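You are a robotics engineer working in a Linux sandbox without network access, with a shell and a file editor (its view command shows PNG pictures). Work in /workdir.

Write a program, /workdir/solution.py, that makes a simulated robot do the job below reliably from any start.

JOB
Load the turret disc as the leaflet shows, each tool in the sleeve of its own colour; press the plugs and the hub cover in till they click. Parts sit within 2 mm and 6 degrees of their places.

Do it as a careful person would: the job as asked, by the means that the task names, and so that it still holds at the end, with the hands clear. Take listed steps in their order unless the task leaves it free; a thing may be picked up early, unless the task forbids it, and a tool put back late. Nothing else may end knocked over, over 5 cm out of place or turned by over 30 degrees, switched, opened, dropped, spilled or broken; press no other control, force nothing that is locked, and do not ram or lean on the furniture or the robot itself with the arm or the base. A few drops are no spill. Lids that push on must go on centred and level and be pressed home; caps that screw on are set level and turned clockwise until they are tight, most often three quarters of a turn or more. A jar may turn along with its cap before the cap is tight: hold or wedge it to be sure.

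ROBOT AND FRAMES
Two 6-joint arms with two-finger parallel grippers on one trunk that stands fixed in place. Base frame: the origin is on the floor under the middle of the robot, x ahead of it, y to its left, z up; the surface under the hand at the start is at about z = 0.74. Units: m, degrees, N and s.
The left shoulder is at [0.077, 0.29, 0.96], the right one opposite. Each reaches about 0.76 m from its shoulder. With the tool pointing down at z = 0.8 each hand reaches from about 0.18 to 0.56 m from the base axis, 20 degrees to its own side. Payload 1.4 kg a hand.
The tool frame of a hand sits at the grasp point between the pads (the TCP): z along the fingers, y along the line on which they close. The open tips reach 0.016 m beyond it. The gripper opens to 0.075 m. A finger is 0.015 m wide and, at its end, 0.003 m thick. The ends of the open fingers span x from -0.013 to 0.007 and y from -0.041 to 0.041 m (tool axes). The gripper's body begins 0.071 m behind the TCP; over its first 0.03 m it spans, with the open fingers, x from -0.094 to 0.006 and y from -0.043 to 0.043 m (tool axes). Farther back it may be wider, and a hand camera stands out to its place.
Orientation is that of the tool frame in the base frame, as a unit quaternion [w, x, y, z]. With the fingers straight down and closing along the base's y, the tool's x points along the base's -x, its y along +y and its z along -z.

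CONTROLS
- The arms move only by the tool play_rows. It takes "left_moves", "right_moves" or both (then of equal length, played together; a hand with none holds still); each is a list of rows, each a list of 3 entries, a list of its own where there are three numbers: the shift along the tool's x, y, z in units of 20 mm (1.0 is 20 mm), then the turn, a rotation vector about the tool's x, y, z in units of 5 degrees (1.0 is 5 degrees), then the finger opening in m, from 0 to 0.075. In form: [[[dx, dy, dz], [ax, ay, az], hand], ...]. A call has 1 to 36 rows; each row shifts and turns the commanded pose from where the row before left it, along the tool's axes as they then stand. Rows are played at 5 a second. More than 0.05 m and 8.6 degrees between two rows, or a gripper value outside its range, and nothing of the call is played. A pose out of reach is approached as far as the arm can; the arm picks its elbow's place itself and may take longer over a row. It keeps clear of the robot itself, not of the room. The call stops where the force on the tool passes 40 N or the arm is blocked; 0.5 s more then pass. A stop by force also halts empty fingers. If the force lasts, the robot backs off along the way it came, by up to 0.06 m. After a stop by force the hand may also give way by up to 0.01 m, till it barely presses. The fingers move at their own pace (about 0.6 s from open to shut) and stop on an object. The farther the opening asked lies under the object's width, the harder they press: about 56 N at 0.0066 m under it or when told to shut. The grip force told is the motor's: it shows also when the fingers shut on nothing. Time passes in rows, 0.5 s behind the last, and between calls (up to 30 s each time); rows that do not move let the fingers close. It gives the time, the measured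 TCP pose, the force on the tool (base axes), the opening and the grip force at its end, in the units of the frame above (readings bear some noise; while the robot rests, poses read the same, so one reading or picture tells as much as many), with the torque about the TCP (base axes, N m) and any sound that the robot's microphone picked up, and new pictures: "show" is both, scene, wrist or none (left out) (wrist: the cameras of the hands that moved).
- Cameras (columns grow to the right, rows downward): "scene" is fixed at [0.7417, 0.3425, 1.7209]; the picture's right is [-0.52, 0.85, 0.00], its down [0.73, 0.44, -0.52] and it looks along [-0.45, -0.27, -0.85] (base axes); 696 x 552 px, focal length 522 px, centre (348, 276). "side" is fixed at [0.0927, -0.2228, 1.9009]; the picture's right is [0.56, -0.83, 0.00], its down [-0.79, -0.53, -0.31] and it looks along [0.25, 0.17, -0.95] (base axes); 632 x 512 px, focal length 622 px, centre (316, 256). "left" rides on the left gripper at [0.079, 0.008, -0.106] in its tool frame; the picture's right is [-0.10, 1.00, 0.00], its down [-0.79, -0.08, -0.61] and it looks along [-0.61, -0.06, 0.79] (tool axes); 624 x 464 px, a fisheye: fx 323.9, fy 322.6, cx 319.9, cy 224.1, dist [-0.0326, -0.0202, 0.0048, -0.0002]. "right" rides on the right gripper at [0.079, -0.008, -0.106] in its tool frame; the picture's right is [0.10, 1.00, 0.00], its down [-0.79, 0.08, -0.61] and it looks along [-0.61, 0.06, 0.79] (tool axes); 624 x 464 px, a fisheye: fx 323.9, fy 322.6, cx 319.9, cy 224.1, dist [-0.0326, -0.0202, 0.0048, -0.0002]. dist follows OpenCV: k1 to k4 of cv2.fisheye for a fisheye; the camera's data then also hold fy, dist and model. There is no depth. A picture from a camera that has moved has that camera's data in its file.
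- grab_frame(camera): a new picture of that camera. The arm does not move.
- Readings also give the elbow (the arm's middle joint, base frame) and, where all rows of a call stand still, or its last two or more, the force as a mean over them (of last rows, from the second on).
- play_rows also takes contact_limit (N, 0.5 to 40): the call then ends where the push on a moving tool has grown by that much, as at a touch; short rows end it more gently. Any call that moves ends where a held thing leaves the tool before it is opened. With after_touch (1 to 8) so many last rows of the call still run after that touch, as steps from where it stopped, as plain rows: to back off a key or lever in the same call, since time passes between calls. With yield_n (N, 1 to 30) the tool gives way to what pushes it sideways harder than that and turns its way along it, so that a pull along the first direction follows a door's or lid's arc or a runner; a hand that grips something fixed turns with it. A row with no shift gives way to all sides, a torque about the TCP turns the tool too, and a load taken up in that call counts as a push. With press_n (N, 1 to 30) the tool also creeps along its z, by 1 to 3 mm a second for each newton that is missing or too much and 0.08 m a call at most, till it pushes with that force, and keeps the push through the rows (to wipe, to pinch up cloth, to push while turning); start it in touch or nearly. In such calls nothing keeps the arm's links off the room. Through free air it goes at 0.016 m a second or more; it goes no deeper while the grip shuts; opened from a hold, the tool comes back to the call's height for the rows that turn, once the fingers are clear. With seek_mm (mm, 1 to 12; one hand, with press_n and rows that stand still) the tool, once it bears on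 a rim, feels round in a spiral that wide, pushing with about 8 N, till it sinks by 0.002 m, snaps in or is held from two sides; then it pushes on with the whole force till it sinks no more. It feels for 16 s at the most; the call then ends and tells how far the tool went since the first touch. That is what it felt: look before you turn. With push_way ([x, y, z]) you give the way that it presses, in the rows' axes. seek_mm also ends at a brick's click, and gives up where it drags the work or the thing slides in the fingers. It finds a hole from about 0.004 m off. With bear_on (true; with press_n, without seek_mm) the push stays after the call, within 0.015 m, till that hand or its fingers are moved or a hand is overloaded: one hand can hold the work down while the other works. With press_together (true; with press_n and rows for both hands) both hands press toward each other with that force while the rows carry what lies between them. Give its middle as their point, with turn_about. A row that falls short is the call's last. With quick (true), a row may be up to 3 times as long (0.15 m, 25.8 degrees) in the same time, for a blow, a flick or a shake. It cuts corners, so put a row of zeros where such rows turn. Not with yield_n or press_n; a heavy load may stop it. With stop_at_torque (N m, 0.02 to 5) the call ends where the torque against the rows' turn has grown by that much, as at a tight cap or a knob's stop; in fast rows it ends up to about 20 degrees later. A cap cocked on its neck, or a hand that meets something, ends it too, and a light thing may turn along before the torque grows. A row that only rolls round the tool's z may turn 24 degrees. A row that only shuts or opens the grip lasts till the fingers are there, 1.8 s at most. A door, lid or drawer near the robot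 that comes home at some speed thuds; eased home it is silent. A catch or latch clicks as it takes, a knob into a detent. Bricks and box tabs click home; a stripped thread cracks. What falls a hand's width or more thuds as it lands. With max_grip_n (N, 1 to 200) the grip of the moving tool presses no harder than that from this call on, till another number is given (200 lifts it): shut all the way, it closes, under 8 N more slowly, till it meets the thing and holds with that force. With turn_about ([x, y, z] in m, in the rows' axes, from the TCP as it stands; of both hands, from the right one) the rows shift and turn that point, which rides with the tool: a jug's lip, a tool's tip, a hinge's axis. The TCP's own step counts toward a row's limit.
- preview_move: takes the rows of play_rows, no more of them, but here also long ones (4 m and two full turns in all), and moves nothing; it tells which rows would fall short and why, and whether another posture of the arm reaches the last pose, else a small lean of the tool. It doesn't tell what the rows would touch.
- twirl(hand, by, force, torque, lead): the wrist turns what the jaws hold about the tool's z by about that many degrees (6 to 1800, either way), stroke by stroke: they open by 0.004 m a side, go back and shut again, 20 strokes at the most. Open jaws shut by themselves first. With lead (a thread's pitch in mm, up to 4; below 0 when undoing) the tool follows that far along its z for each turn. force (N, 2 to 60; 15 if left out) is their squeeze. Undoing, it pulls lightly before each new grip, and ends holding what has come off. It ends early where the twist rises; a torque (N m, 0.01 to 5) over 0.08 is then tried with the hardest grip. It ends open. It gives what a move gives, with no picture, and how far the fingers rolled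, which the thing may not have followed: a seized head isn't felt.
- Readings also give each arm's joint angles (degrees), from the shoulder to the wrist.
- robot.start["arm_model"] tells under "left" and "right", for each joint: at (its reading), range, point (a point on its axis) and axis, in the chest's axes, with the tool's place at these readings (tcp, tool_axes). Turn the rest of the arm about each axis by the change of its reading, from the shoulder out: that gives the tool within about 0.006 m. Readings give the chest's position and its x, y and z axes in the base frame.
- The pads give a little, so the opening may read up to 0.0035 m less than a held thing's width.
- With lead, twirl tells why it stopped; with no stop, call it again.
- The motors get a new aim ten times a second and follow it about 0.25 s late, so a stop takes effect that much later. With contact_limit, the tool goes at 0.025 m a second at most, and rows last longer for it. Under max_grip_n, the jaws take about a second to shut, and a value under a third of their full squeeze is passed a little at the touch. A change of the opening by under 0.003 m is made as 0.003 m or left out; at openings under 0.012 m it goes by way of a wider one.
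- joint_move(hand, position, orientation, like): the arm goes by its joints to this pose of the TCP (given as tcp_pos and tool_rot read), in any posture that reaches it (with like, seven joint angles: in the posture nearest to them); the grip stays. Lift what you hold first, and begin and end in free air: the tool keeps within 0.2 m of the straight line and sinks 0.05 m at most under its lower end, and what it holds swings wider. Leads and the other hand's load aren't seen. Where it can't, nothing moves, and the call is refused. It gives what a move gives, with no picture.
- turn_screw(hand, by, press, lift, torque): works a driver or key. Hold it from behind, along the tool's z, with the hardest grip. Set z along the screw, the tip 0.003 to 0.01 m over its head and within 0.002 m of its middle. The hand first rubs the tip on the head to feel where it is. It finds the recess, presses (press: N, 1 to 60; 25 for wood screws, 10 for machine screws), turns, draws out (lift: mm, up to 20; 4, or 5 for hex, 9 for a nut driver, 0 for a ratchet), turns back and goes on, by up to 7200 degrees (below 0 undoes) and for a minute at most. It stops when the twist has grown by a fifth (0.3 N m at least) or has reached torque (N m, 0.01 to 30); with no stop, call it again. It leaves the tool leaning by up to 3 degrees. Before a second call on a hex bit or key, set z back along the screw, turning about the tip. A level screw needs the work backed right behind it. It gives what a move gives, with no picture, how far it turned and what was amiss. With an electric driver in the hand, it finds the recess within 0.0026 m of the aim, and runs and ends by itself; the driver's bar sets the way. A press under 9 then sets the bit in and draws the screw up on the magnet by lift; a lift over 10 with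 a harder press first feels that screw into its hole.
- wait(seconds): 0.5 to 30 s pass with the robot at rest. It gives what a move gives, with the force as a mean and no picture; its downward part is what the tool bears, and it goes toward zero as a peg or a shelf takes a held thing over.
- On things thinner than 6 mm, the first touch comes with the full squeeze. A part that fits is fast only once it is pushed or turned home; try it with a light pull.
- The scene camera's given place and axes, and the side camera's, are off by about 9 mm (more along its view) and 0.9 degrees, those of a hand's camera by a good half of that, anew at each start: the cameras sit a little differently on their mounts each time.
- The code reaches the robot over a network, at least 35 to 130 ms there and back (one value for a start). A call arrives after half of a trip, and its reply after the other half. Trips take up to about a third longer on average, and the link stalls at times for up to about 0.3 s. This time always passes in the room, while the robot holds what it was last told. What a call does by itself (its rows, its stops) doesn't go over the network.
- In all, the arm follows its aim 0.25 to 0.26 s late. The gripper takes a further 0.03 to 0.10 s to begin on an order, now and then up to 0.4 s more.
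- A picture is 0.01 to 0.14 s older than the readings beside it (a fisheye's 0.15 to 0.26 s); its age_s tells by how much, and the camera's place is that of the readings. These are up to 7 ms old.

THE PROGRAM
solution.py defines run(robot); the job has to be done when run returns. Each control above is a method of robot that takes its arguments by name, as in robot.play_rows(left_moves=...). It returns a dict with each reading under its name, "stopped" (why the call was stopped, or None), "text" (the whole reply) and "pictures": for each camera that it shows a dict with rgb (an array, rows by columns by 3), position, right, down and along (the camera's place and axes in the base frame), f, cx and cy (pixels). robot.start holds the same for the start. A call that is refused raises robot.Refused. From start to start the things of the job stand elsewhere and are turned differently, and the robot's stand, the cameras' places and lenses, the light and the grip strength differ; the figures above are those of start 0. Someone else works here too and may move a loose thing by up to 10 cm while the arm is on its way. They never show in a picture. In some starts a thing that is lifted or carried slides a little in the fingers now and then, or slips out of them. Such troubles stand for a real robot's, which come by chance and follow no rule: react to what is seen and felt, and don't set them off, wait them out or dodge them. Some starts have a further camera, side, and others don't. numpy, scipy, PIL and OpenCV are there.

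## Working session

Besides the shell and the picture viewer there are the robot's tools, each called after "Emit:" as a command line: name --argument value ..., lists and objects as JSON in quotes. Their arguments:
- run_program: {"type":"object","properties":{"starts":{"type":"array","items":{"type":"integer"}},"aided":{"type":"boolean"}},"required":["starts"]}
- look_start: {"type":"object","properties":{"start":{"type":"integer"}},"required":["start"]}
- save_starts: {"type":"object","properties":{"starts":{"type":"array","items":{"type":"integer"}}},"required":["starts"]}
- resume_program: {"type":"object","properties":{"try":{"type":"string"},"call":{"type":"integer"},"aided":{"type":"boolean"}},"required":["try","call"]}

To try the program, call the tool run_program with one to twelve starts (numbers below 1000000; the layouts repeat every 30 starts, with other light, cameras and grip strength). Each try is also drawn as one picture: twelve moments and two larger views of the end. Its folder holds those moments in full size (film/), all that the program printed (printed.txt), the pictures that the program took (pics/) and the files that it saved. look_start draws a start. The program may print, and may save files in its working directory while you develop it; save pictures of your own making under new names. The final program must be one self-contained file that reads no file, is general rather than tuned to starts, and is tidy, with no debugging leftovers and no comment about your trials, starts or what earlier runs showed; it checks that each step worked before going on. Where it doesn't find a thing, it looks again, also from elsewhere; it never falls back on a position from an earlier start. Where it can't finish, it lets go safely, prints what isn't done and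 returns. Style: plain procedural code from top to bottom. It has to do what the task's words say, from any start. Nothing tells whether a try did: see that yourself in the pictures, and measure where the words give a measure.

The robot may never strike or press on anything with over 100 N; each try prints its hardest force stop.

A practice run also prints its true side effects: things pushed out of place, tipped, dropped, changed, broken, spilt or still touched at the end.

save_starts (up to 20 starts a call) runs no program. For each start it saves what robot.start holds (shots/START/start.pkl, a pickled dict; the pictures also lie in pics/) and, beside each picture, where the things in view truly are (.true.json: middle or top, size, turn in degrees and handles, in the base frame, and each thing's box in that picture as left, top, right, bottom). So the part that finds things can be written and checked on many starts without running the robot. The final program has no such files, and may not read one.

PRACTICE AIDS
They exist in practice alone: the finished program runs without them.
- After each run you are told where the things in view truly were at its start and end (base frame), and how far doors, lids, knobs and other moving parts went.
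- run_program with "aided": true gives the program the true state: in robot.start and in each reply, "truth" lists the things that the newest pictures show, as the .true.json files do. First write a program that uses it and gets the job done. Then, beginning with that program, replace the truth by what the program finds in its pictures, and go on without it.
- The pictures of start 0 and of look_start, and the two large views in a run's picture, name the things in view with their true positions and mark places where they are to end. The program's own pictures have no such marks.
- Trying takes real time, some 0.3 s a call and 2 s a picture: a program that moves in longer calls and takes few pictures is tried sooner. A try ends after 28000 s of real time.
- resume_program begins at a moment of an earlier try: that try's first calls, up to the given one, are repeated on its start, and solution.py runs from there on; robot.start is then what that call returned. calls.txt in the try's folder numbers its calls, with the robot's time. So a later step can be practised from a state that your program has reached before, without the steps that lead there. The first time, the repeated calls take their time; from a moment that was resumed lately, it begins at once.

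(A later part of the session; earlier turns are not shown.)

```bash
cd /workdir && cat src/f_find.py src/g_survey.py src/h_plan.py
```

```text
# ---------------------------------------------------------------- finding things

PARTS = ["cover"] + ["plug"] * 3 + ["holder"] * 5 + [colour + kind for kind in (" sleeve", " tool") for colour in SHANKS]


def everything(job):
    return job["fixtures"] + [job["disc"]] + job["parts"]


def is_over(thing, place):
    corners, local = thing["shape"]["corners"], carry(inverse(thing["pose"]), place)
    return ((local > corners.min(0)) & (local < corners.max(0)))[..., :2].all(-1)


def seat_of(job, name, station):
    place = job["disc"]["pose"] @ (pose([0, 0, 0.06]) if station is None else STATIONS[station])
    return raised(place, SEAT_HEIGHTS[name.split()[-1]])


def sockets(job, name):
    """The poses in which a part of this name may stand in its rack or in the seat that is being filled."""
    rack_name, places = SOCKETS.get(name.split()[-1], ("", []))
    racks = [rack["pose"] for rack in job["fixtures"] if rack["name"] == rack_name]
    seats = [seat_of(job, *job["step"])] if job["step"] and job["step"][0] == name else []
    return [rack @ pose(np.array(at) / 1000) @ spin(2, np.pi) for rack in racks for at in places] + seats


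def settle(thing, views, others, reach=10, blur=1.2):
    """Slides and turns a thing on its support till it suits the pictures, and rates it."""
    turn = 0.15 if thing["kind"] in ("holder", "rack", "leaflet") or slant(thing["pose"]) > 0.2 else 1e-4
    result = fit([thing], views, others, [0.01, 0.01, 1e-4, 1e-4, 1e-4, turn], reach, pose(carry(thing["pose"], thing["shape"]["middle"])), blur)
    colours, area = agreement(thing, views, others)
    thing.update(rating=colours + result["share"] * result["amount"] / (result["amount"] + 8), seen=area, colours=colours, share=result["share"])
    return thing


def find_fixtures(job, views):
    """Finds the two racks and the leaflet."""
    job["fixtures"] = room_round(job["disc"]["pose"])
    chart = make_chart(views, everything(job), *table_bounds(job), 0.006)
    for name, widest in (("tool rack", 90), ("holder rack", 90), ("leaflet", 40)):
        places = sweep(chart, SHAPES[name], pose([0, 0, TABLE]), np.arange(-widest, widest, 5) * DEG, 3)
        found = [settle(make_thing(name, place), views, everything(job), 12, 1.5) for place in places]
        job["fixtures"] += [thing for thing in sorted(found, key=lambda thing: thing["rating"])[-1:] if thing["rating"] > 0.6]


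def nearest_views(views, place, count):
    """The pictures that show a place best."""
    def worth(view):
        offset = place - view["camera"][:3, 3]
        far = trace(view["camera"][:3, 3], unit(offset)[None], view["hand"])[0][0]
        return is_valid(view, pixels(view, place)) * (0.3 + (far > 1)) / np.linalg.norm(offset)
    return [view for view in sorted(views, key=worth)[-count:] if worth(view) > 0]


def overlaps(a, b):
    offset = carry(a["pose"], a["shape"]["middle"]) - carry(b["pose"], b["shape"]["middle"])
    return np.linalg.norm(offset[:2]) < 0.022 and not b["done"]


def is_free_table(job, place):
    table, *rest = job["fixtures"]
    return is_over(table, place) and not any(is_over(thing, place) for thing in rest if thing["name"] != "platform") and (
        np.linalg.norm((place - job["disc"]["pose"][:3, 3])[:2]) > 0.11)


def best_fit(name, places, views, others):
    return max((settle(make_thing(name, place), views, others) for place in places), key=lambda thing: thing["rating"])


def turned_round(place, angles):
    return place @ spin(2, np.array(angles) * DEG)


def is_likely(thing):
    return thing["rating"] > 0.7 and thing["share"] > 0.5


def standing_candidates(job, chart, views, name, count):
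    """Rated guesses at parts of one name that stand upright on the table, in a rack or in a seat."""
    turns = np.arange(0, 90, 30) * DEG if name == "holder" else [0.0]
    places = [place for place in sweep(chart, SHAPES[name], pose([0, 0, TABLE]), turns) if is_free_table(job, place[:3, 3])][:count + 2]
    low, high = chart["grid"][0, 0, :2], chart["grid"][-1, -1, :2]
    for place in places + [p for p in sockets(job, name) if (p[:2, 3] > low).all() and (p[:2, 3] < high).all()]:
        near, others = nearest_views(views, carry(place, SHAPES[name]["middle"]), 6), everything(job)
        if agreement(make_thing(name, place), near, others)[0] > -0.25:
            if name == "holder":
                place = best_fit(name, turned_round(place, (0, 30, 60)), near, others)["pose"]
            yield best_fit(name, turned_round(place, (0, 90, 180, 270) if name == "holder" else [0]), near, others)


TUMBLES = np.concatenate([spin(2, np.arange(count) * 2 * np.pi / count) @ spin(1, tilt * DEG)
                          for tilt, count in ((0, 1), (22, 8), (45, 14), (67, 20), (87, 30), (110, 20), (135, 14), (158, 8), (180, 1))])


def colour_peaks(chart, colour, size, count):
    """The points in space at which a patch of this colour and size is likeliest."""
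    levels = np.arange(round(TABLE / 0.006) + 1, round(TABLE / 0.006) + 20) * 0.006
    cube = np.dstack([np.maximum(layer(chart, colour, level), 0) ** 2 for level in levels])
    cube = gaussian_filter(cube, size / 4 / np.array([chart["cell"], chart["cell"], 0.006]), mode="constant")
    peaks = sorted(np.argwhere((cube == maximum_filter(cube, 9)) & (cube > 0.01)), key=lambda peak: -cube[tuple(peak)])
    return [chart["grid"][i, j] + levels[k] * UP for i, j, k in peaks[:count]]


def gap_under(form, places, ground):
    """How high a shape floats at these poses; what stands well above a point of it counts as a wall beside it."""
    points = carry(places, form["points"])
    gaps = points[..., 2] - under(ground, points)
    return np.where(gaps > -0.007, gaps, points[..., 2] - TABLE).min(-1)


def rested(thing, ground):
    """Rolls a thing level and lets it sink or rock a little till it rests on what is under it."""
    form, turn = thing["shape"], thing["pose"][:3, :3]
    bearing, tilt = np.arctan2(turn[1, 2], turn[0, 2]), slant(thing["pose"])
    roll = heading(inverse(spin(2, bearing) @ spin(1, tilt)) @ thing["pose"]) * (thing["kind"] == "holder")
    roll = np.round(roll / (np.pi / 2)) * np.pi / 2 if np.sin(tilt) > 0.5 else roll
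    places = pose(carry(thing["pose"], form["balance"])) @ spin(2, bearing) @ spin(1, tilt + np.linspace(-7, 7, 57) * DEG) @ spin(2, roll) @ pose(-form["balance"])
    gaps = gap_under(form, places, ground)
    best = gaps.argmax()
    thing["pose"] = raised(places[best], -gaps[best]) if abs(gaps[best]) < 0.006 and 0 < best < 56 else places[28]
    return thing


def fallen_candidates(job, chart, views, name, count):
    """Rated guesses at parts of one name that lie or lean in any way."""
    form, others = SHAPES[name], everything(job)
    ground = cv2.erode(relief(others)[..., 0], np.ones((3, 3)))
    colour = next(part["colour"] for part in form["solids"] if COLOURS[part["colour"]] not in form["unmarked"])
    marked = np.concatenate([part["corners"] for part in form["solids"] if part["colour"] == colour])
    for peak in colour_peaks(chart, colour, np.ptp(marked[:, 0]), count + 2):
        near, places = nearest_views(views, peak, 5), pose(peak) @ TUMBLES @ pose(-(marked.min(0) + marked.max(0)) / 2)
        gaps = gap_under(form, places, ground)
        things = [make_thing(name, place) for place in raised(places, -gaps)[np.abs(gaps) < 0.014]]
        for thing in sorted(things, key=lambda thing: -agreement(thing, near[-3:], others)[0])[:5]:
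            for reach in (14, 6):
                fit([thing], near, others, [0.008, 0.008, 0.004, 0.2, 0.2, 0.2], reach, pose(carry(thing["pose"], form["middle"])), 1.2)
            yield best_fit(name, turned_round(rested(thing, ground)["pose"], (0, 90, 180, 270) if name == "holder" else [0]), near, others)


def missing_parts(job):
    names = list(PARTS)
    for part in job["parts"]:
        names.remove(part["name"])
    return names


def find_parts(job, views, low, high):
    """Searches a region for the parts that are missing: the bulky ones first, so that they are not taken for tools."""
    for guess in (standing_candidates, fallen_candidates):
        for tools in (False, True):
            names = [name for name in missing_parts(job) if name.endswith("tool") == tools]
            chart = names and make_chart(views, everything(job), low, high)
            candidates = [thing for name in dict.fromkeys(names) for thing in guess(job, chart, views, name, names.count(name))]
            job.setdefault("candidates", []).extend(candidates)  #dev
            for thing in sorted(filter(is_likely, candidates), key=lambda thing: -thing["rating"]):
                if thing["name"] in missing_parts(job) and not any(overlaps(thing, part) for part in job["parts"]):
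                    job["parts"].append(thing)
                    note("  found", thing["name"], mm(thing["pose"][:3, 3]), "tilt %.0f rating %.2f share %.2f" % (slant(thing["pose"]) / DEG, thing["rating"], thing["share"])) if len(names) < 5 else 0  #dev


# ---------------------------------------------------------------- looking round

PARKED = (45, 0.26, 1.02, 0, 0)
ROUND = ((48, 0.27, 1.0, 0, -4), (22, 0.26, 1.0, -12, -5), (-10, 0.25, 1.0, 0, -6), (-45, 0.28, 1.0, 0, -3), (-52, 0.43, 0.96, 20, 12),
         (-28, 0.42, 0.96, -35, 10), (-12, 0.42, 0.96, 5, 11), (15, 0.42, 0.96, 0, 10), (42, 0.42, 0.96, 0, 10))
SECOND_ROUND = tuple((azimuth, 0.3, height, 0, lean) for height, lean in ((0.98, 0), (1.05, 15)) for azimuth in (-55, -40, -25, -10))


def seen_in(arm, reply):
    return make_view(arm, reply["pictures"][arm["hand"]])


def look_round(job, stops):
    """Takes each hand's camera through these stops, while the other hand is parked."""
    views = []
    for arm in job["arms"]:
        views += [seen_in(arm, swing(job, arm, [joints_for(arm, round_foot(arm, *stop))], True)) for stop in stops]
        swing(job, arm, [joints_for(arm, round_foot(arm, *PARKED))])
    return views


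def first_look(job):
    views = [seen_in(arm, job["robot"].start) for arm in job["arms"]]
    for arm in job["arms"]:
        arm["opening"] = 0.075
        swing(job, arm, [joints_for(arm, round_foot(arm, *PARKED))])
    return views + look_round(job, ROUND)


def table_bounds(job):
    corners = carry(job["disc"]["pose"], SHAPES["table"]["corners"])
    return corners.min(0)[:2], corners.max(0)[:2]


def learn_room(job, views):
    """Calibrates the arms on the disc and finds what stands fixed; tells whether the disc was there."""
    for arm in job["arms"]:
        own = [view for view in views if view["arm"] is arm]
        balance(own)
        note_fingers(own[:4])
        arm["fixes"] = []
    discs = [disc for disc in map(spot_disc, views) if disc]
    if not all(arm["fixes"] for arm in job["arms"]):
        return False
    job["disc"] = discs[len(discs) // 2]
    calibrate(job)
    for view in views:
        place_view(view, modelled_tool(view["arm"], view["joints"], view["slack"], view["arm"]["tune"]))
    find_fixtures(job, views)
    return True


# ---------------------------------------------------------------- choosing grasps

LEANS, FACINGS = np.arange(-172, 183, 6) * DEG, np.arange(24) * 15 * DEG
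PAD = np.array([0.0, 0.0, 0.011])
# In mm: how wide a part is where it is held, how deep it goes into its seat,
# and at what height on it the fingertips end when they come from its top and from its foot.
HOLDS = {"cover": (54, 8, 13, 17), "plug": (22, 12, 17, 10), "holder": (44, 36, 43, 60), "sleeve": (32, 26, 27.5, 34),
         "white tool": (28, 37, 57, 73), "orange tool": (28, 37, 57, 73), "green tool": (14, 37, 48, 55),
         "red tool": (10, 37, 48, 55), "blue tool": (12, 37, 50, 55)}
GAPS = (0.008, 0.0045)
TIGHTNESS = np.array([np.inf, 16, 8, 3, 1, 0.3, 0])
FINGERTIP = np.array([corner for corner in FINGERS[1]["solids"][0]["corners"] if corner[2] > 0 and corner[1] == 0])


def hold_of(part):
    return dict(zip(("width", "depth", "from top", "from foot"), np.array(HOLDS.get(part["name"]) or HOLDS[part["kind"]]) / 1000))


def lift_of(part):
    """How far a part must rise to be free of the table or of a bore."""
    return 0.012 + hold_of(part)["depth"] * (part["pose"][2, 3] > TABLE + 0.002 and slant(part["pose"]) < 0.5)


def heights(places, points):
    return carry(places, points)[..., 2]


def grasps(part, place):
    """Tool poses round a part at a place, by their lean and facing in the part's axes; the fingertips stay off its support."""
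    tools, hold = tool_pose((0, 0, 0), FACINGS, LEANS[:, None]) @ pose(-PAD), hold_of(part)
    tips = heights(tools, FINGERTIP)
    tools = place @ raised(tools, np.where(np.abs(LEANS[:, None]) < np.pi / 2, hold["from top"] - tips.min(-1), hold["from foot"] - tips.max(-1)))
    return raised(tools, np.maximum(0, heights(place, part["shape"]["corners"]).min() + 0.002 - heights(tools, FINGERTIP).min(-1)))


def trouble(job, maps, part, place, gap, lift, care):
    """By arm, lean and facing, how awkward it is to hold the part at this place with the fingers so far open and to rise from there."""
    tools, costs = grasps(part, place), np.full((2, len(LEANS), len(FACINGS)), np.inf)
    lean = np.arccos(np.clip(-tools[..., 2, 2], -1, 1))
    usable = (lean < 66 * DEG) & (np.abs(tools[..., 2, 1]) < 0.3)
    habit = care * (lean / (22 * DEG)) ** 2 + ((lean * np.sign(tools[..., 2, 0]) + 12 * DEG) / (32 * DEG)) ** 2 + 15 * np.abs(tools[..., 2, 1])
    tools, habit = tools[usable], habit[usable]
    for arm, cost in zip(job["arms"], costs):
        q = readings_for(arm, tools)
        room = np.minimum(joint_room(arm, q), joint_room(arm, readings_for(arm, raised(tools, lift))))
        fits = room > 3 * DEG
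        level = np.zeros(room.shape, int)
        level[fits] = clearance(maps, hand_points(arm, q[fits], tools[fits], hold_of(part)["width"] + 2 * gap))
        posture = (q[..., 4] / (40 * DEG)) ** 2 + (q[..., 5] / (130 * DEG)) ** 2 + 3 * np.exp(-room / (5 * DEG))
        posture += care * 3 * np.exp((STRAIGHTEST - q[..., 2]) / (10 * DEG))
        cost[usable] = np.where(fits, TIGHTNESS[level] + habit + posture, np.inf)
    return costs


def pairings(part, here, there):
    """Adds the costs at both ends of a carry, by arm, lean, facing and the turn given to the part on the way."""
    index = np.arange(len(FACINGS))
    total = here[..., None] + there[..., (index[:, None] + index) % len(index)]
    return total + np.where((index % 6 > 0) & (part["kind"] == "holder"), np.inf, 0)[:, None]


def cheapest(job, part, total, goal, gaps, staged):
    arm, lean, facing, turn = np.unravel_index(total.argmin(), total.shape)
    return dict(cost=total.min(), part=part, arm=job["arms"][arm], grasp=inverse(part["pose"]) @ grasps(part, part["pose"])[lean, facing],
                gap=gaps[arm, lean, facing], goal=goal @ spin(2, FACINGS[turn]), staged=staged, choice=(arm, lean, facing))


def is_hidden(arm, maps, part):
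    """By lean and facing, whether something stands between the hand's camera and the part just before the grasp."""
    middle = carry(part["pose"], part["shape"]["middle"])
    eyes = (raised(grasps(part, part["pose"]), 0.02) @ arm["mount"])[..., None, :3, 3]
    return clearance(maps, middle + np.linspace(0.2, 1, 20)[:, None] * (eyes - middle)) < 3


def picking_costs(job, maps, part):
    """The costs of taking a part from where it is, and the finger gaps that go with them."""
    costs = np.array([trouble(job, maps, part, part["pose"], gap, lift_of(part), 0.3) + k for k, gap in enumerate(GAPS)])
    blind = np.array([is_hidden(arm, maps, part) for arm in job["arms"]])
    return costs.min(0) + 3 * blind + part.get("refused", 0), np.array(GAPS)[costs.argmin(0)]


def free_spots(job, maps, count, wanted=0.07):
    """Roomy places on the table, spread out and best near the robot."""
    places = np.dstack([*np.mgrid[:MAP_SIZE[0], :MAP_SIZE[1]], 0 * maps[..., 0]]) * CELL + [*MAP_CORNER, TABLE]
    free = (maps[..., 0] < TABLE + 0.001) & is_over(job["fixtures"][0], places)
    room, places = cv2.distanceTransform(free.astype(np.uint8), cv2.DIST_L2, 5)[::5, ::5] * CELL, places[::5, ::5]
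    away = np.linalg.norm(places - job["disc"]["pose"][:3, 3] + [0.1, 0, 0], axis=2)
    worth, spots = np.where(room > 0.032, np.minimum(room, wanted) - 0.15 * away, -9), []
    while len(spots) < count and worth.max() > -9:
        spots.append(places[np.unravel_index(worth.argmax(), worth.shape)])
        worth[np.linalg.norm(places - spots[-1], axis=2) < 0.05] = -9
    return [pose(spot) for spot in spots]


def tipped(part, spot, heading_, tilt):
    """The pose in which a part touches the table at this tilt, with its middle over a spot."""
    turn = spin(2, heading_) @ spin(1, tilt) @ pose(-part["shape"]["middle"])
    return spot @ raised(turn, -heights(turn, part["shape"]["corners"]).min())


def plan_carry(job, part, seat):
    """The best way to bring a part to its seat: at once or, where that is much easier, by way of a free spot on the table.

    A fallen part that cannot be stood up from where it is, is first laid down so that it can."""
    maps = relief([thing for thing in everything(job) if thing is not part])
    here, gaps = picking_costs(job, maps, part)
    there = trouble(job, maps, part, seat, GAPS[1], hold_of(part)["depth"] + 0.015, 1.5 if part["kind"] in ("plug", "cover") else 1)
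    there[:, np.abs(LEANS) > np.pi / 2] = np.inf
    turns = 1 if part["kind"] == "holder" else len(FACINGS)
    plans = [cheapest(job, part, pairings(part, here, there)[..., :turns], seat, gaps, False)]
    detour = 15 if hold_of(part)["width"] < 0.015 else 3
    for spot in free_spots(job, maps, 14) if not plans[0]["cost"] < here.min() + there.min() + detour + 1 else ():
        midway = trouble(job, maps, part, spot, GAPS[0], 0.012, 0.3)
        onward = [pairings(part, np.roll(midway, -k, -1), there)[..., :turns].min() for k in range(len(FACINGS))]
        plans.append(cheapest(job, part, pairings(part, here, midway) + onward + detour, spot, gaps, True))
    tilt = max(slant(part["pose"]) - 68 * DEG, min(slant(part["pose"]), 90 * DEG))
    for spot in free_spots(job, maps, 8, 0.1) if tilt > 30 * DEG and not min(plan["cost"] for plan in plans) < 25 else ():
        for angle in FACINGS[::2]:
            place = tipped(part, spot, angle, tilt)
            midway, flat = (trouble(job, maps, part, each, GAPS[0], 0.012, 0.3) for each in (place, tipped(part, spot, angle, 87 * DEG)))
            onward = (flat.min((0, 2)) + np.where(np.abs(LEANS) < 45 * DEG, np.abs(LEANS) / (10 * DEG), np.inf)).min()
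            plans.append(cheapest(job, part, pairings(part, here, midway) + onward + 25, place, gaps, True))
    return min(plans, key=lambda plan: plan["cost"])
```

```bash
cd /workdir && cat src/i_move.py src/j_look.py
```

```text
# ---------------------------------------------------------------- getting about

RISES = np.arange(0, 0.3, 0.02)
LOWEST_CRUISE = TABLE + 0.1


def others(job, *things):
    return [thing for thing in everything(job) if not any(thing is each for each in things)]


def cruise_room(arm, maps, q):
    """How many margins the hand and its load keep at these joint readings, with height to spare for sagging and sliding."""
    tools = modelled_tool(arm, q, 0, arm["tune"])
    points = [hand_points(arm, q, tools, max(arm["width"], arm["opening"]))]
    if arm["held"]:
        points.append(carry(tools @ arm["grip"], arm["held"]["shape"]["corners"]) - 0.02 * UP)
    return clearance(maps, np.concatenate(points, -2) - 0.015 * UP)


def column(arm, maps, tool):
    """Joint readings from a pose straight up as far as the arm goes, and the index from which the hand is clear of all things."""
    q = leaning_readings(arm, raised(tool, RISES))
    q = q[:np.r_[np.isnan(q[:, 0]), True].argmax()] if not np.isnan(q[0, 0]) else arm["joints"][None]
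    return q, min(len(q) - 1, np.r_[cruise_room(arm, maps, q) == len(MARGINS), True].argmax())


def drawn_in(arm, q):
    """Joint readings that hold the hand high and near the arm's foot, in the same direction as these."""
    return joints_for(arm, round_foot(arm, arm["side"] * q[0] / DEG, 0.3, 1.04, 0, 10))


def travel(job, arm, tool, picture=False, spare=0.0):
    """Takes the hand straight up, then across by the lowest clear way, to a clear height over a pose; higher if it is blocked."""
    make_way(job, arm)
    maps = np.maximum(relief(others(job, arm["held"])), LOWEST_CRUISE) + spare
    up, first = column(arm, maps, tool_now(arm))
    arm.update(nudge=np.eye(4), trail=np.zeros(6), parked=False)
    down, last = column(arm, maps, tool)
    ways = [(up[:first + k + 1], [], down[last:last + k + 1][::-1]) for k in range(8)]
    ways += [(up[:first + 3], [drawn_in(arm, up[0]), drawn_in(arm, down[0])], down[last:last + 3][::-1])]

    def room(way):
        stops = [way[0][-1], *way[1], way[2][0]]
        return cruise_room(arm, maps, np.concatenate([np.linspace(a, b, 30)[1:-1] for a, b in zip(stops[:-1], stops[1:])])).min()

    rise, across, sink = next((way for way in ways if room(way) == len(MARGINS)), None) or max(ways[::-1], key=room)
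    note("travel", arm["hand"], len(rise), len(across), len(sink), room((rise, across, sink)))  #dev
    if len(rise) > 1 and swing(job, arm, rise[1:], pace=0.6)["stopped"] and arm["held"]:
        raise Dropped
    reply = swing(job, arm, [*across, *sink], picture)
    arm["trail"] = arm["command"] - arm["joints"]
    return travel(job, arm, tool, picture, 0.06) if reply["stopped"] and not spare else reply


def park(job, arm):
    if not arm["parked"]:
        travel(job, arm, round_foot(arm, *PARKED))
        arm["parked"] = True


def make_way(job, arm):
    park(job, job["arms"][arm is job["arms"][0]])


def glide(job, arm, tool, picture=False, pace=0.4):
    """Moves the tool straight to a pose, allowing for how the arm trails its command."""
    start = tool_now(arm)
    shift, turn = tool[:3, 3] - start[:3, 3], to_six(inverse(start) @ tool)[3:]
    share = np.linspace(0, 1, 2 + int(np.linalg.norm(shift) / 0.012))[1:, None]
    tools = pose(share * shift) @ start @ from_six(share * np.r_[0, 0, 0, turn])
    return swing(job, arm, leaning_readings(arm, tools) + arm["trail"], picture, pace)


def miss(arm, tool, point):
    """How far a point that rides with the tool is from where it would be at this pose."""
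    return carry(tool_now(arm), point) - carry(tool, point)


def steer(job, arm, tool, point=PAD, within=0.0006):
    """Corrects what is left between the tool and a pose near by; returns what is then still left."""
    for turn in range(3):
        arm["trail"], left = arm["command"] - arm["joints"], miss(arm, tool, point)
        if np.linalg.norm(left * [1, 1, within / 0.0015]) < within or (turn > 1 and np.linalg.norm(left) > 0.006):
            break
        glide(job, arm, tool)
    return miss(arm, tool, point)


def push(job, arm, places, force, picture=False):
    """Bears straight down on the held part with a force, while aiming it at these poses in turn."""
    offsets = push_offsets(arm, arm["joints"], carry(forward(arm, arm["joints"]), arm["grip"][:3, 3]))
    return swing(job, arm, readings_for(arm, np.array(places) @ inverse(arm["grip"])) + force * offsets, picture, 0.35)


def is_allowed(job, arm, tool, opening):
    """Asks the robot whether it lets the hand come down to a pose."""
    make_way(job, arm)
    q = leaning_readings(arm, raised(pose([-0.001, 0, 0]) @ tool, np.array([0.04, -0.001])))
    path = np.concatenate([np.linspace(arm["command"], q[0], 7)[1:], q[1:]])
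    return not np.isnan(path).any() and f" {len(path)} (row" not in job["robot"].preview_move(**rows_along(arm, path, opening))["text"]


# ---------------------------------------------------------------- looking closely

def observe(job, arm, reply, afresh=False):
    """Corrects the hand's pose by the known things in a reply's picture, and returns the view."""
    view, held = seen_in(arm, reply), arm["held"]
    at_disc = np.linalg.norm((view["tool"] - job["disc"]["pose"])[:2, 3]) < 0.115
    marks = [job["disc"]] + [part for part in job["parts"] if part is not held and (part["done"] or not at_disc)]
    marks += [thing for thing in job["fixtures"] if thing["kind"] == "rack" and not at_disc]
    if held:
        held["pose"] = view["tool"] @ arm["grip"]
    moved = [dict(mark) for mark in marks]
    shift, reach = (0.004, 18) if afresh else (0.002, 9)
    result = fit(moved, [view], others(job, *marks), [shift] * 3 + [0.4 * DEG] * 3, reach, pose(view["tool"][:3, 3]))
    correction = marks[0]["pose"] @ inverse(moved[0]["pose"])
    note("  observe", mm(carry(correction, view["tool"][:3, 3]) - view["tool"][:3, 3]), deg(to_six(correction)[3:]), "%.2f %.0f" % (result["share"], result["amount"]))  #dev
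    if result["share"] < 0.5 and not afresh:
        arm["nudge"] = np.eye(4)
        return observe(job, arm, play(job, arm, [arm["command"]], True), True)
    if result["share"] > 0.35:
        arm["nudge"] = correction @ arm["nudge"]
    return keep_view(job, place_view(view, tool_now(arm)))  #dev
    return place_view(view, tool_now(arm))


def presence(job, part, views):
    """How well a part's colours show at its place, and how much of it is in sure sight, clear of the platform's edge."""
    return agreement(part, views, others(job, part) + [make_thing("platform", pose([0.015, 0, TABLE]))])


def confirm(job, part, views):
    """Refits a loose part to these pictures; tells whether it is there, as far as they show its place."""
    if presence(job, part, views)[1] < 0.2:
        note("  confirm", part["name"], "HIDDEN") if len(views) == 1 else 0  #dev
        return True
    trial = settle(dict(part), views, others(job, part), 12, 0.9)
    note("  confirm", part["name"], mm((trial["pose"] - part["pose"])[:3, 3]), "%.2f %.2f seen %.2f" % (trial["colours"], trial["share"], trial["seen"])) if len(views) == 1 or trial["rating"] < 0.8 else 0  #dev
    there = trial["colours"] > -0.1 and trial["share"] > 0.43
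    if there:
        part["pose"] = trial["pose"]
    return there


def moved_away(job, view):
    """The loose parts near the hand whose places are plainly empty."""
    near = [part for part in job["parts"] if not part["done"] and np.linalg.norm((part["pose"] - view["tool"])[:2, 3]) < 0.17]
    return [part for part in near for colours, seen in [presence(job, part, [view])] if colours < -0.55 and seen > 0.4]


def squared(grip, nominal):
    """The pads centre a part and square it, but leave it free to slide and to pivot between them."""
    shift = to_six(pose(-PAD) @ grip @ inverse(nominal) @ pose(PAD))
    return pose(PAD) @ from_six(shift * [1, 0, 1, 0, 1, 0]) @ pose(-PAD) @ nominal


def fit_in_hand(job, arm, view, grip, slide, pivot, reach):
    """Fits the held part to a picture, beginning from a grip; returns a rating and the grip found."""
    trial, scene = dict(arm["held"], pose=view["tool"] @ grip), others(job, arm["held"])
    along = trial["pose"][:3, 2]
    across = unit(np.cross(view["tool"][:3, 1], along))
    frame = pose(carry(view["tool"], PAD), np.stack([across, np.cross(along, across), along], 1))
    for width in (reach, 4):
        result = fit([trial], [view], scene, [0.0012, 0.0004, slide, 0.4 * DEG, pivot * DEG, 0.4 * DEG], width, frame)
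    return result["share"] + agreement(trial, [view], scene)[0] / 3, inverse(view["tool"]) @ trial["pose"]


def check_grip(job, arm, view):
    """Measures how the part sits in the fingers, where it may have slid down or pivoted."""
    part = arm["held"]
    rating, arm["grip"] = fit_in_hand(job, arm, view, arm["taken"], 0.0012, 1.5, 6)
    first = rating  #dev
    if rating < 0.75:
        slides = np.arange(0, part["shape"]["corners"][:, 2].max() - hold_of(part)["from top"], 0.006)
        trials = [fit_in_hand(job, arm, view, arm["taken"] @ pose(-slide * UP), 0.003, 5, 16) for slide in slides]
        better, grip = max(trials, key=lambda trial: trial[0])
        if better > rating + 0.1:
            rating, arm["grip"], arm["taken"] = better, grip, grip  #dev
            arm["grip"] = arm["taken"] = grip
    part["pose"] = view["tool"] @ arm["grip"]
    d = to_six(pose(-PAD) @ arm["grip"] @ inverse(arm["first"]) @ pose(PAD)); note("  grip", mm(d[:3]), deg(d[3:]), "%.2f" % first, "SLID %.2f" % rating if rating != first else "")  #dev


def look_from(job, old):
    """Takes a new picture from where an earlier one was taken."""
    old["arm"]["opening"] = 0.075
    return observe(job, old["arm"], travel(job, old["arm"], old["tool"], True))


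def search(job, place):
    """Takes new pictures, first round a place and then everywhere, till all the loose parts are known again."""
    for olds, low, high in ((nearest_views(job["views"], place, 5), place[:2] - 0.2, place[:2] + 0.2), (job["views"], *table_bounds(job))):
        views = [look_from(job, old) for old in sorted(olds, key=lambda view: view["arm"]["parked"])]
        for part in [part for part in job["parts"] if not part["done"]]:
            middle = carry(part["pose"], part["shape"]["middle"])
            near = nearest_views(views, middle, 4) if (middle[:2] > low).all() and (middle[:2] < high).all() else []
            if near and not confirm(job, part, near):
                forget(job, part)
        find_parts(job, views, low, high)
        note("  missing", missing_parts(job))  #dev
        if not missing_parts(job):
            return


def forget(job, part):
    note("LOST", part["name"])  #dev
    job["parts"] = [each for each in job["parts"] if each is not part]


def lose(job, part):
    forget(job, part)
    search(job, part["pose"][:3, 3])
```

```bash
cd /workdir && cat src/k_handle.py src/l_job.py; cat build.sh stub.py dev.py
```

```text
# ---------------------------------------------------------------- taking and setting down

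def refuse(plan):
    """Rules a plan's grasp out for as long as the part stays where it is."""
    plan["part"].setdefault("refused", np.zeros((2, len(LEANS), len(FACINGS))))[plan["choice"]] = np.inf


def opening_for(part, gap):
    return min(0.075, hold_of(part)["width"] + 2 * gap)


def over(part, grasp, spare=0.008):
    """A grasp's tool pose, raised till the fingertips pass over the part."""
    tool = part["pose"] @ grasp
    return raised(tool, heights(part["pose"], part["shape"]["corners"]).max() - heights(tool, FINGERTIP).min() + spare)


def way_out(job, arm):
    """A small step away from what stands close beside the part just taken, so that it does not catch as it rises."""
    tool, steps = tool_now(arm), np.concatenate([np.zeros((1, 3)), 0.005 * ring(8), 0.01 * ring(12)]) + 0.002 * UP
    points = np.concatenate([carry(held_pose(arm), arm["held"]["shape"]["corners"]) + 0.004 * UP, hand_points(arm, arm["joints"], tool, arm["width"])])
    best = np.minimum(clearance(relief(others(job, arm["held"])), points + steps[:, None]), 4).argmax()
    note("  way out", mm(steps[best])) if best else 0  #dev
    return [pose(steps[best]) @ tool] if best else []


def pick(job, plan):
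    """Takes the planned part and lifts it free; tells whether that worked."""
    arm, part, grasp, opening = plan["arm"], plan["part"], plan["grasp"], opening_for(plan["part"], plan["gap"])
    arm["opening"] = max(arm["opening"], opening)
    for move in (travel, glide):
        if not confirm(job, part, [observe(job, arm, move(job, arm, over(part, grasp), True))]):
            lose(job, part)
            return False
        arm["opening"] = opening
    tool = part["pose"] @ grasp
    steer(job, arm, over(part, grasp), within=0.0015)
    glide(job, arm, raised(tool, 0.001), pace=0.3)
    note("  down", mm(miss(arm, tool, PAD)))  #dev
    if np.linalg.norm(steer(job, arm, tool, within=0.0012)) < 0.005:
        set_opening(job, arm, 0)
    note("  shut", mm(miss(arm, tool, PAD)), "width %.1f" % (arm["width"] * 1000))  #dev
    if abs(arm["width"] + 0.001 - hold_of(part)["width"]) > 0.005:
        set_opening(job, arm, opening)
        refuse(plan)
        return False
    grip = squared(inverse(tool_now(arm)) @ part["pose"], inverse(grasp))
    arm.update(held=part, held_width=arm["width"], taken=grip, grip=grip)
    arm["first"] = grip  #dev
    part.pop("refused", None)
    for aside in way_out(job, arm):
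        glide(job, arm, aside, pace=0.2)
    glide(job, arm, raised(tool_now(arm), lift_of(part)), pace=0.3)
    return True


def held_pose(arm):
    return tool_now(arm) @ arm["grip"]


def holding(arm, place):
    """The tool pose that holds the part at this pose."""
    return place @ inverse(arm["grip"])


def let_go(job, arm, place):
    """Opens the hand with the part at this pose and draws back; returns a view of the part."""
    part = arm["held"]
    arm["trail"] = np.zeros(6)
    glide(job, arm, holding(arm, place))
    arm["held"], part["pose"] = None, place
    set_opening(job, arm, opening_for(part, GAPS[1]))
    return observe(job, arm, glide(job, arm, over(part, inverse(arm["grip"]), 0.018), True, 0.3))


def bring(job, arm, place):
    """Carries the held part to a pose, checking on the way how it sits in the fingers."""
    check_grip(job, arm, observe(job, arm, travel(job, arm, holding(arm, place), True)))
    glide(job, arm, holding(arm, raised(place, 0.005)))
    arm["trail"] = arm["command"] - arm["joints"]
    check_grip(job, arm, observe(job, arm, glide(job, arm, holding(arm, place), True)))


def set_down(job, arm, place):
    """Puts the held part on a free spot of the table."""
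    part = arm["held"]
    bring(job, arm, raised(place, 0.005))
    steer(job, arm, holding(arm, raised(place, 0.005)), arm["grip"][:3, 3], 0.0015)
    glide(job, arm, holding(arm, raised(place, -0.004)), pace=0.15)
    if not confirm(job, part, [let_go(job, arm, pose(above(arm, place) * [1, 1, 0]) @ place)]):
        lose(job, part)


def put_aside(job, arm):
    """Stands the held part on the free spot that is easiest to reach with the present grip."""
    maps = relief(others(job, arm["held"]))
    places = np.concatenate([spot @ spin(2, FACINGS) for spot in free_spots(job, maps, 14)])
    q = readings_for(arm, holding(arm, places))
    room = joint_room(arm, q)
    level = clearance(maps, hand_points(arm, q, holding(arm, places), arm["width"] + 2 * GAPS[0]))
    set_down(job, arm, places[np.argmax(np.minimum(room / (5 * DEG), level) - np.nan_to_num(np.abs(q[:, 4:]).sum(1)) / 4)])


# ---------------------------------------------------------------- putting in

HOVER = 0.004
PROBES = np.r_[np.zeros((2, 3)), 0.001 * ring(4), np.zeros((1, 3)), 0.0018 * ring(5, 0.6)]
PUSH_FITS = ("plug", "cover")


def above(arm, goal):
    """Where the held part's foot is from its goal."""
    return (held_pose(arm) - goal)[:3, 3]


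def has_sunk(arm, goal, by):
    """Whether the held part's foot is so deep in its bore."""
    return above(arm, goal)[2] < hold_of(arm["held"])["depth"] - by and np.linalg.norm(above(arm, goal)[:2]) < 0.009


def find_bore(job, arm, goal):
    """Dips the held part at its bore till its foot is in; tells whether it is."""
    depth, bias = hold_of(arm["held"])["depth"], np.zeros(3)
    for probe in PROBES:
        rim = pose(bias + probe + depth * UP) @ goal
        if np.linalg.norm(steer(job, arm, holding(arm, raised(rim, HOVER)), arm["grip"][:3, 3]) * [1, 1, 0.5]) > 0.005:
            note("  BLOCKED", mm(above(arm, rim)))  #dev
            return False
        before = above(arm, rim)  #dev
        glide(job, arm, holding(arm, raised(rim, -0.01)), pace=0.15)
        note("  dip", mm(before), mm(above(arm, goal) - depth * UP))  #dev
        if has_sunk(arm, goal, 0.0035):
            return True
        touch = pose(held_pose(arm)[:3, 3], goal[:3, :3])
        push(job, arm, [touch], 10)
        note("  push", mm(above(arm, goal) - depth * UP))  #dev
        if has_sunk(arm, goal, 0.0045):
            return True
        check_grip(job, arm, observe(job, arm, push(job, arm, [touch], 4, True)))
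        note("  seen", mm(above(arm, goal) - depth * UP))  #dev
        if has_sunk(arm, goal, 0.003):
            return True
        bias = np.clip(bias - 0.5 * (above(arm, goal) - probe) * [1, 1, 0], -0.002, 0.002)
        glide(job, arm, holding(arm, raised(rim, HOVER + 0.003)))
    return False


def slide_home(job, arm, goal):
    """Lowers a part that is in its bore; where it sticks, it is rocked and twisted under a light push."""
    depth = hold_of(arm["held"])["depth"]
    glide(job, arm, holding(arm, raised(goal, -0.005)), pace=0.25)
    for size in (1, 1.7, 2.5):
        note("  slide", mm(above(arm, goal)))  #dev
        if above(arm, goal)[2] < 0.002:
            break
        middle = pose([0, 0, (depth - above(arm, goal)[2]) / 2])
        turns = np.c_[np.zeros((9, 3)), np.r_[ring(8) * 1.5 + ring(8)[:, 1:2] * 3 * UP, [[0, 0, 0]]] * size * DEG]
        push(job, arm, raised(goal, above(arm, goal)[2] - 0.002) @ middle @ from_six(turns) @ inverse(middle), 3 + 3 * size)
        glide(job, arm, holding(arm, raised(goal, -0.005)), pace=0.25)
    return has_sunk(arm, goal, 0.012)


def press_home(job, arm, goal):
    """Presses the held part harder and harder till it clicks."""
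    for force in (14, 22, 30, 38, 46):
        if not job["clicked"]:
            push(job, arm, [goal], force)
            note("  press", force, mm(above(arm, goal)), job["clicked"])  #dev
    return job["clicked"]


def is_seated(job, part, view, goal):
    """Measures a part that was let go in its bore."""
    trials = []
    for place in (goal, part["pose"]):
        trial = dict(part, pose=place)
        for reach, spread in ((16, 0.006), (4, 0.002)):
            twist = 3 * DEG if part["kind"] == "holder" else 1e-4
            result = fit([trial], [view], others(job, part), [0.0005, 0.0005, spread, 0.5 * DEG, 0.5 * DEG, twist], reach)
        trials.append((result["share"], trial["pose"]))
    share, part["pose"] = max(trials, key=lambda trial: trial[0])
    off = to_six(inverse(goal) @ part["pose"])
    note("  seated?", mm(off[:3]), deg(off[3:]), "%.2f" % share, "%.2f" % agreement(part, [view], others(job, part))[0])  #dev
    return share > 0.45 and abs(off[2]) < 0.0025 and np.linalg.norm(off[:2]) < 0.002 and np.abs(off[3:]).max() < 5 * DEG


def put_in(job, arm, goal):
    """Puts the held part in its seat and lets go of it; tells whether it is home. A part that will not go in is put aside."""
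    part = arm["held"]
    for _ in range(2):
        bring(job, arm, raised(goal, hold_of(part)["depth"] + HOVER))
        job["clicked"] = False
        if find_bore(job, arm, goal) and (press_home if part["kind"] in PUSH_FITS else slide_home)(job, arm, goal):
            view = let_go(job, arm, raised(goal, 0 if job["clicked"] else max(0, above(arm, goal)[2])))
            return is_seated(job, part, view, goal)
        arm["trail"] = np.zeros(6)
        glide(job, arm, raised(tool_now(arm), hold_of(part)["depth"] + 0.015 - min(above(arm, goal)[2], hold_of(part)["depth"])), pace=0.3)
    put_aside(job, arm)
    return False


# ---------------------------------------------------------------- the job

# The leaflet's steps, with the stations counted from 0; within each step the far stations come first.
STEPS = ([("cover", None)] + [("plug", station) for station in (5, 2, 7)] + [("holder", station) for station in (4, 3, 1, 6, 0)]
         + [(LABELS[station] + " sleeve", station) for station in (4, 3, 1, 6, 0)]
         + [(LABELS[station] + " tool", station) for station in (4, 6, 3, 0, 1)])


def choose_plan(job, name, seat):
    """The best plan that the robot allows for any loose part of this name, or None."""
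    for _ in range(40):
        plans = [plan_carry(job, part, seat) for part in job["parts"] if part["name"] == name and not part["done"]]
        plan = min(plans, key=lambda plan: plan["cost"], default=None)
        if not plan or np.isinf(plan["cost"]):
            return None
        opening = opening_for(plan["part"], plan["gap"])
        if all(is_allowed(job, plan["arm"], place @ plan["grasp"], opening) for place in (plan["part"]["pose"], plan["goal"])):
            return plan
        note("  not allowed", describe(plan))  #dev
        refuse(plan)


def carry_out(job, plan):
    """Follows a plan; tells whether its part is home afterwards."""
    arm, part = plan["arm"], plan["part"]
    try:
        if not pick(job, plan):
            return False
        if not plan["staged"]:
            return put_in(job, arm, plan["goal"])
        set_down(job, arm, plan["goal"])
    except Dropped:
        part["pose"], arm["held"] = held_pose(arm), None
        set_opening(job, arm, opening_for(part, GAPS[1]))
        lose(job, part)
    except job["robot"].Refused as e: note("REFUSED", e); refuse(plan); arm["held"] and put_aside(job, arm)  #dev
    except job["robot"].Refused:
        refuse(plan)
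        if arm["held"]:
            put_aside(job, arm)
    return False


def do_step(job, name, station):
    """Brings a part of this name home at a station; tells whether it is."""
    job["step"], seat, searches = (name, station), seat_of(job, name, station), 0
    for _ in range(14):
        plan = choose_plan(job, name, seat)
        note("PLAN", name, station, describe(plan) if plan else "NONE")  #dev
        if plan and carry_out(job, plan):
            plan["part"].update(done=True, pose=plan["goal"])
            return True
        if not plan:
            searches += 1
            if searches > 2:
                return False
            loose = [part for part in job["parts"] if part["name"] == name and not part["done"]]
            for part in loose:
                forget(job, part)
            search(job, (loose[0]["pose"] if loose else seat)[:3, 3])
    return False


def survey(robot):
    """Looks round till the disc is found, then finds the parts. Returns what is known, or None if there is no disc."""
    job = dict(robot=robot, arms=[start_arm(robot.start, hand) for hand in HANDS], clicked=False, parts=[], step=None)
    job["views"] = first_look(job)
    if not learn_room(job, job["views"]):
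        job["views"] += look_round(job, SECOND_ROUND)
        if not learn_room(job, job["views"]):
            return None
    find_parts(job, job["views"], *table_bounds(job))
    note("missing", missing_parts(job))  #dev
    return job


def clear_away(job):
    """Empties and parks both hands."""
    for arm in sorted(job["arms"], key=lambda arm: arm["parked"]):
        try:
            if arm["held"]:
                put_aside(job, arm)
            park(job, arm)
        except (Dropped, job["robot"].Refused):
            print("The", arm["hand"], "hand could not be cleared away.")


def run(robot):
    job, steps = survey(robot), list(STEPS)
    if not job:
        print("Nothing is done: the turret disc was not found.")
        return
    try:
        while steps and do_step(job, *steps[0]):
            steps.pop(0)
    except (Dropped, robot.Refused) as error:
        print("Stopped:", repr(error))
    clear_away(job)
    print("Not done: " + ", ".join(name for name, _ in steps) if steps else "The turret disc is loaded.")
#!/bin/bash
# concatenates the production pieces
cd /workdir
{ [ -f src/head.txt ] && cat src/head.txt; cat src/[a-z]_*.py; } | grep -v '#dev$' > ${1:-solution.py}
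python -c "import ast,sys; ast.parse(open('${1:-solution.py}').read())" && wc -l ${1:-solution.py}
import sys; sys.path.insert(0,'/workdir')
import dev
def run(robot): dev.live(robot)
"""dev driver: exec'd after lib"""
from lib import *
import lib, os
STATE=dict(job=None,t0=time.time(),views=None,aided=None)
def mm(v): return '('+' '.join('%.1f'%(x*1000) for x in v)+')'
def deg(v): return '['+' '.join('%.1f'%(x/DEG) for x in v)+']'
def note(*a):
    j=STATE['job']; print(('%4d'%j['robot'].n) if j else '   -',*a,flush=True)
def note_reply(job,arm,r):
    STATE['job']=job; STATE['reply']=r; e=extra(r)
    e=' | '.join(x for x in e.split(' | ') if not x.startswith(('pictures','picture','played','force, mean','left','right')) or 'reach' in x or 'short' in x)
    if r['stopped'] or 'heard' in e or 'reach' in r['text'] or 'short' in r['text']: note('    !',r['stopped'],e[:230])
def keep_view(job,view):
    if STATE['views'] is not None: STATE['views'].append(dict(view,n=job['robot'].n,things=[dict(t) for t in everything(job)],live=everything(job),truth=STATE['reply'].get('truth')))
    return view
def describe(p):
    a=p['arm']; T=p['part']['pose']@p['grasp']; q0=readings_for(a,T)/DEG; q1=readings_for(a,p['goal']@p['grasp'])/DEG
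    return '%s c%.1f lean%d j456 %d,%d,%d>%d,%d,%d gap%.0f at %s%s'%(a['hand'],p['cost'],round(LEANS[p['choice'][1]]/DEG),*q0[3:],*q1[3:],p['gap']*1000,mm(p['part']['pose'][:3,3]),' STAGED '+mm(p['goal'][:2,3]) if p['staged'] else '')
for _n in ('mm','deg','note','note_reply','keep_view','describe'): setattr(lib,_n,globals()[_n])
def save_job(job,path):
    j={k:v for k,v in job.items() if k not in('robot','candidates')}; j['n']=job['robot'].n
    keep=[v.pop('rgb',None) for v in job['views']]
    pickle.dump(j,open(path,'wb'))
    for v,k in zip(job['views'],keep): v['rgb']=k
def load_job(path,robot):
    job=pickle.load(open(path,'rb')); job['robot']=robot; robot.n=job.pop('n'); STATE['job']=job
    for t in everything(job): t['shape']=SHAPES[t['name']]
    return job
def drive(robot,resume=None,upto=99):
    """resume=(checkpoint file, step index)"""
    step=lib.do_step; count=[0]
    def do_step(job,name,station):
        k=count[0]; count[0]+=1
        if resume and k<resume[1] or k>=upto: return True
        if not isinstance(robot,Replay): save_job(job,'ck%02d.pkl'%k)
        note('STEP',k,name,station,'sim %.0f real %.0f cpu %.0f'%(STATE.get('reply',{}).get('time',0),time.time()-STATE['t0'],time.process_time()))
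        return step(job,name,station)
    lib.do_step=do_step
    if resume: lib.survey=lambda r: load_job(resume[0],r)
    try: lib.run(robot)
    except EOFError: pass
    except Exception:
        import traceback; traceback.print_exc(file=sys.stdout)
    note('END sim %.0f real %.0f cpu %.0f'%(STATE.get('reply',{}).get('time',0),time.time()-STATE['t0'],time.process_time()))
def live(robot,**kw):
    sys.stdout=open('out.txt','w',buffering=1); drive(Log(robot),**kw)
class Replay:
    """plays back a log; n0 = call count at which the log began"""
    def __init__(s,run,n0=0,stop=10**9):
        s.f=open('/workdir/runs/%s/log.pkl'%run,'rb'); s.start=s.next()[2]; s.n=n0; s.at=n0; s.stop=stop; s.Refused=KeyError
    def next(s,decode=True):
        n,kw,r=pickle.load(s.f)
        for p in r['pictures'].values() if decode else (): p['rgb']=cv2.imdecode(p.pop('png'),cv2.IMREAD_COLOR)
        return n,kw,r
    def __getattr__(s,name):
        def f(**kw):
            if s.n>=s.stop: raise EOFError
            while s.at<s.n: s.next(False); s.at+=1
            n,k,r=s.next(); s.n+=1; s.at+=1
            if n!=name or k.get('show')!=kw.get('show'): print('REPLAY DIVERGED',s.n); raise EOFError
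            return r
        return f
```

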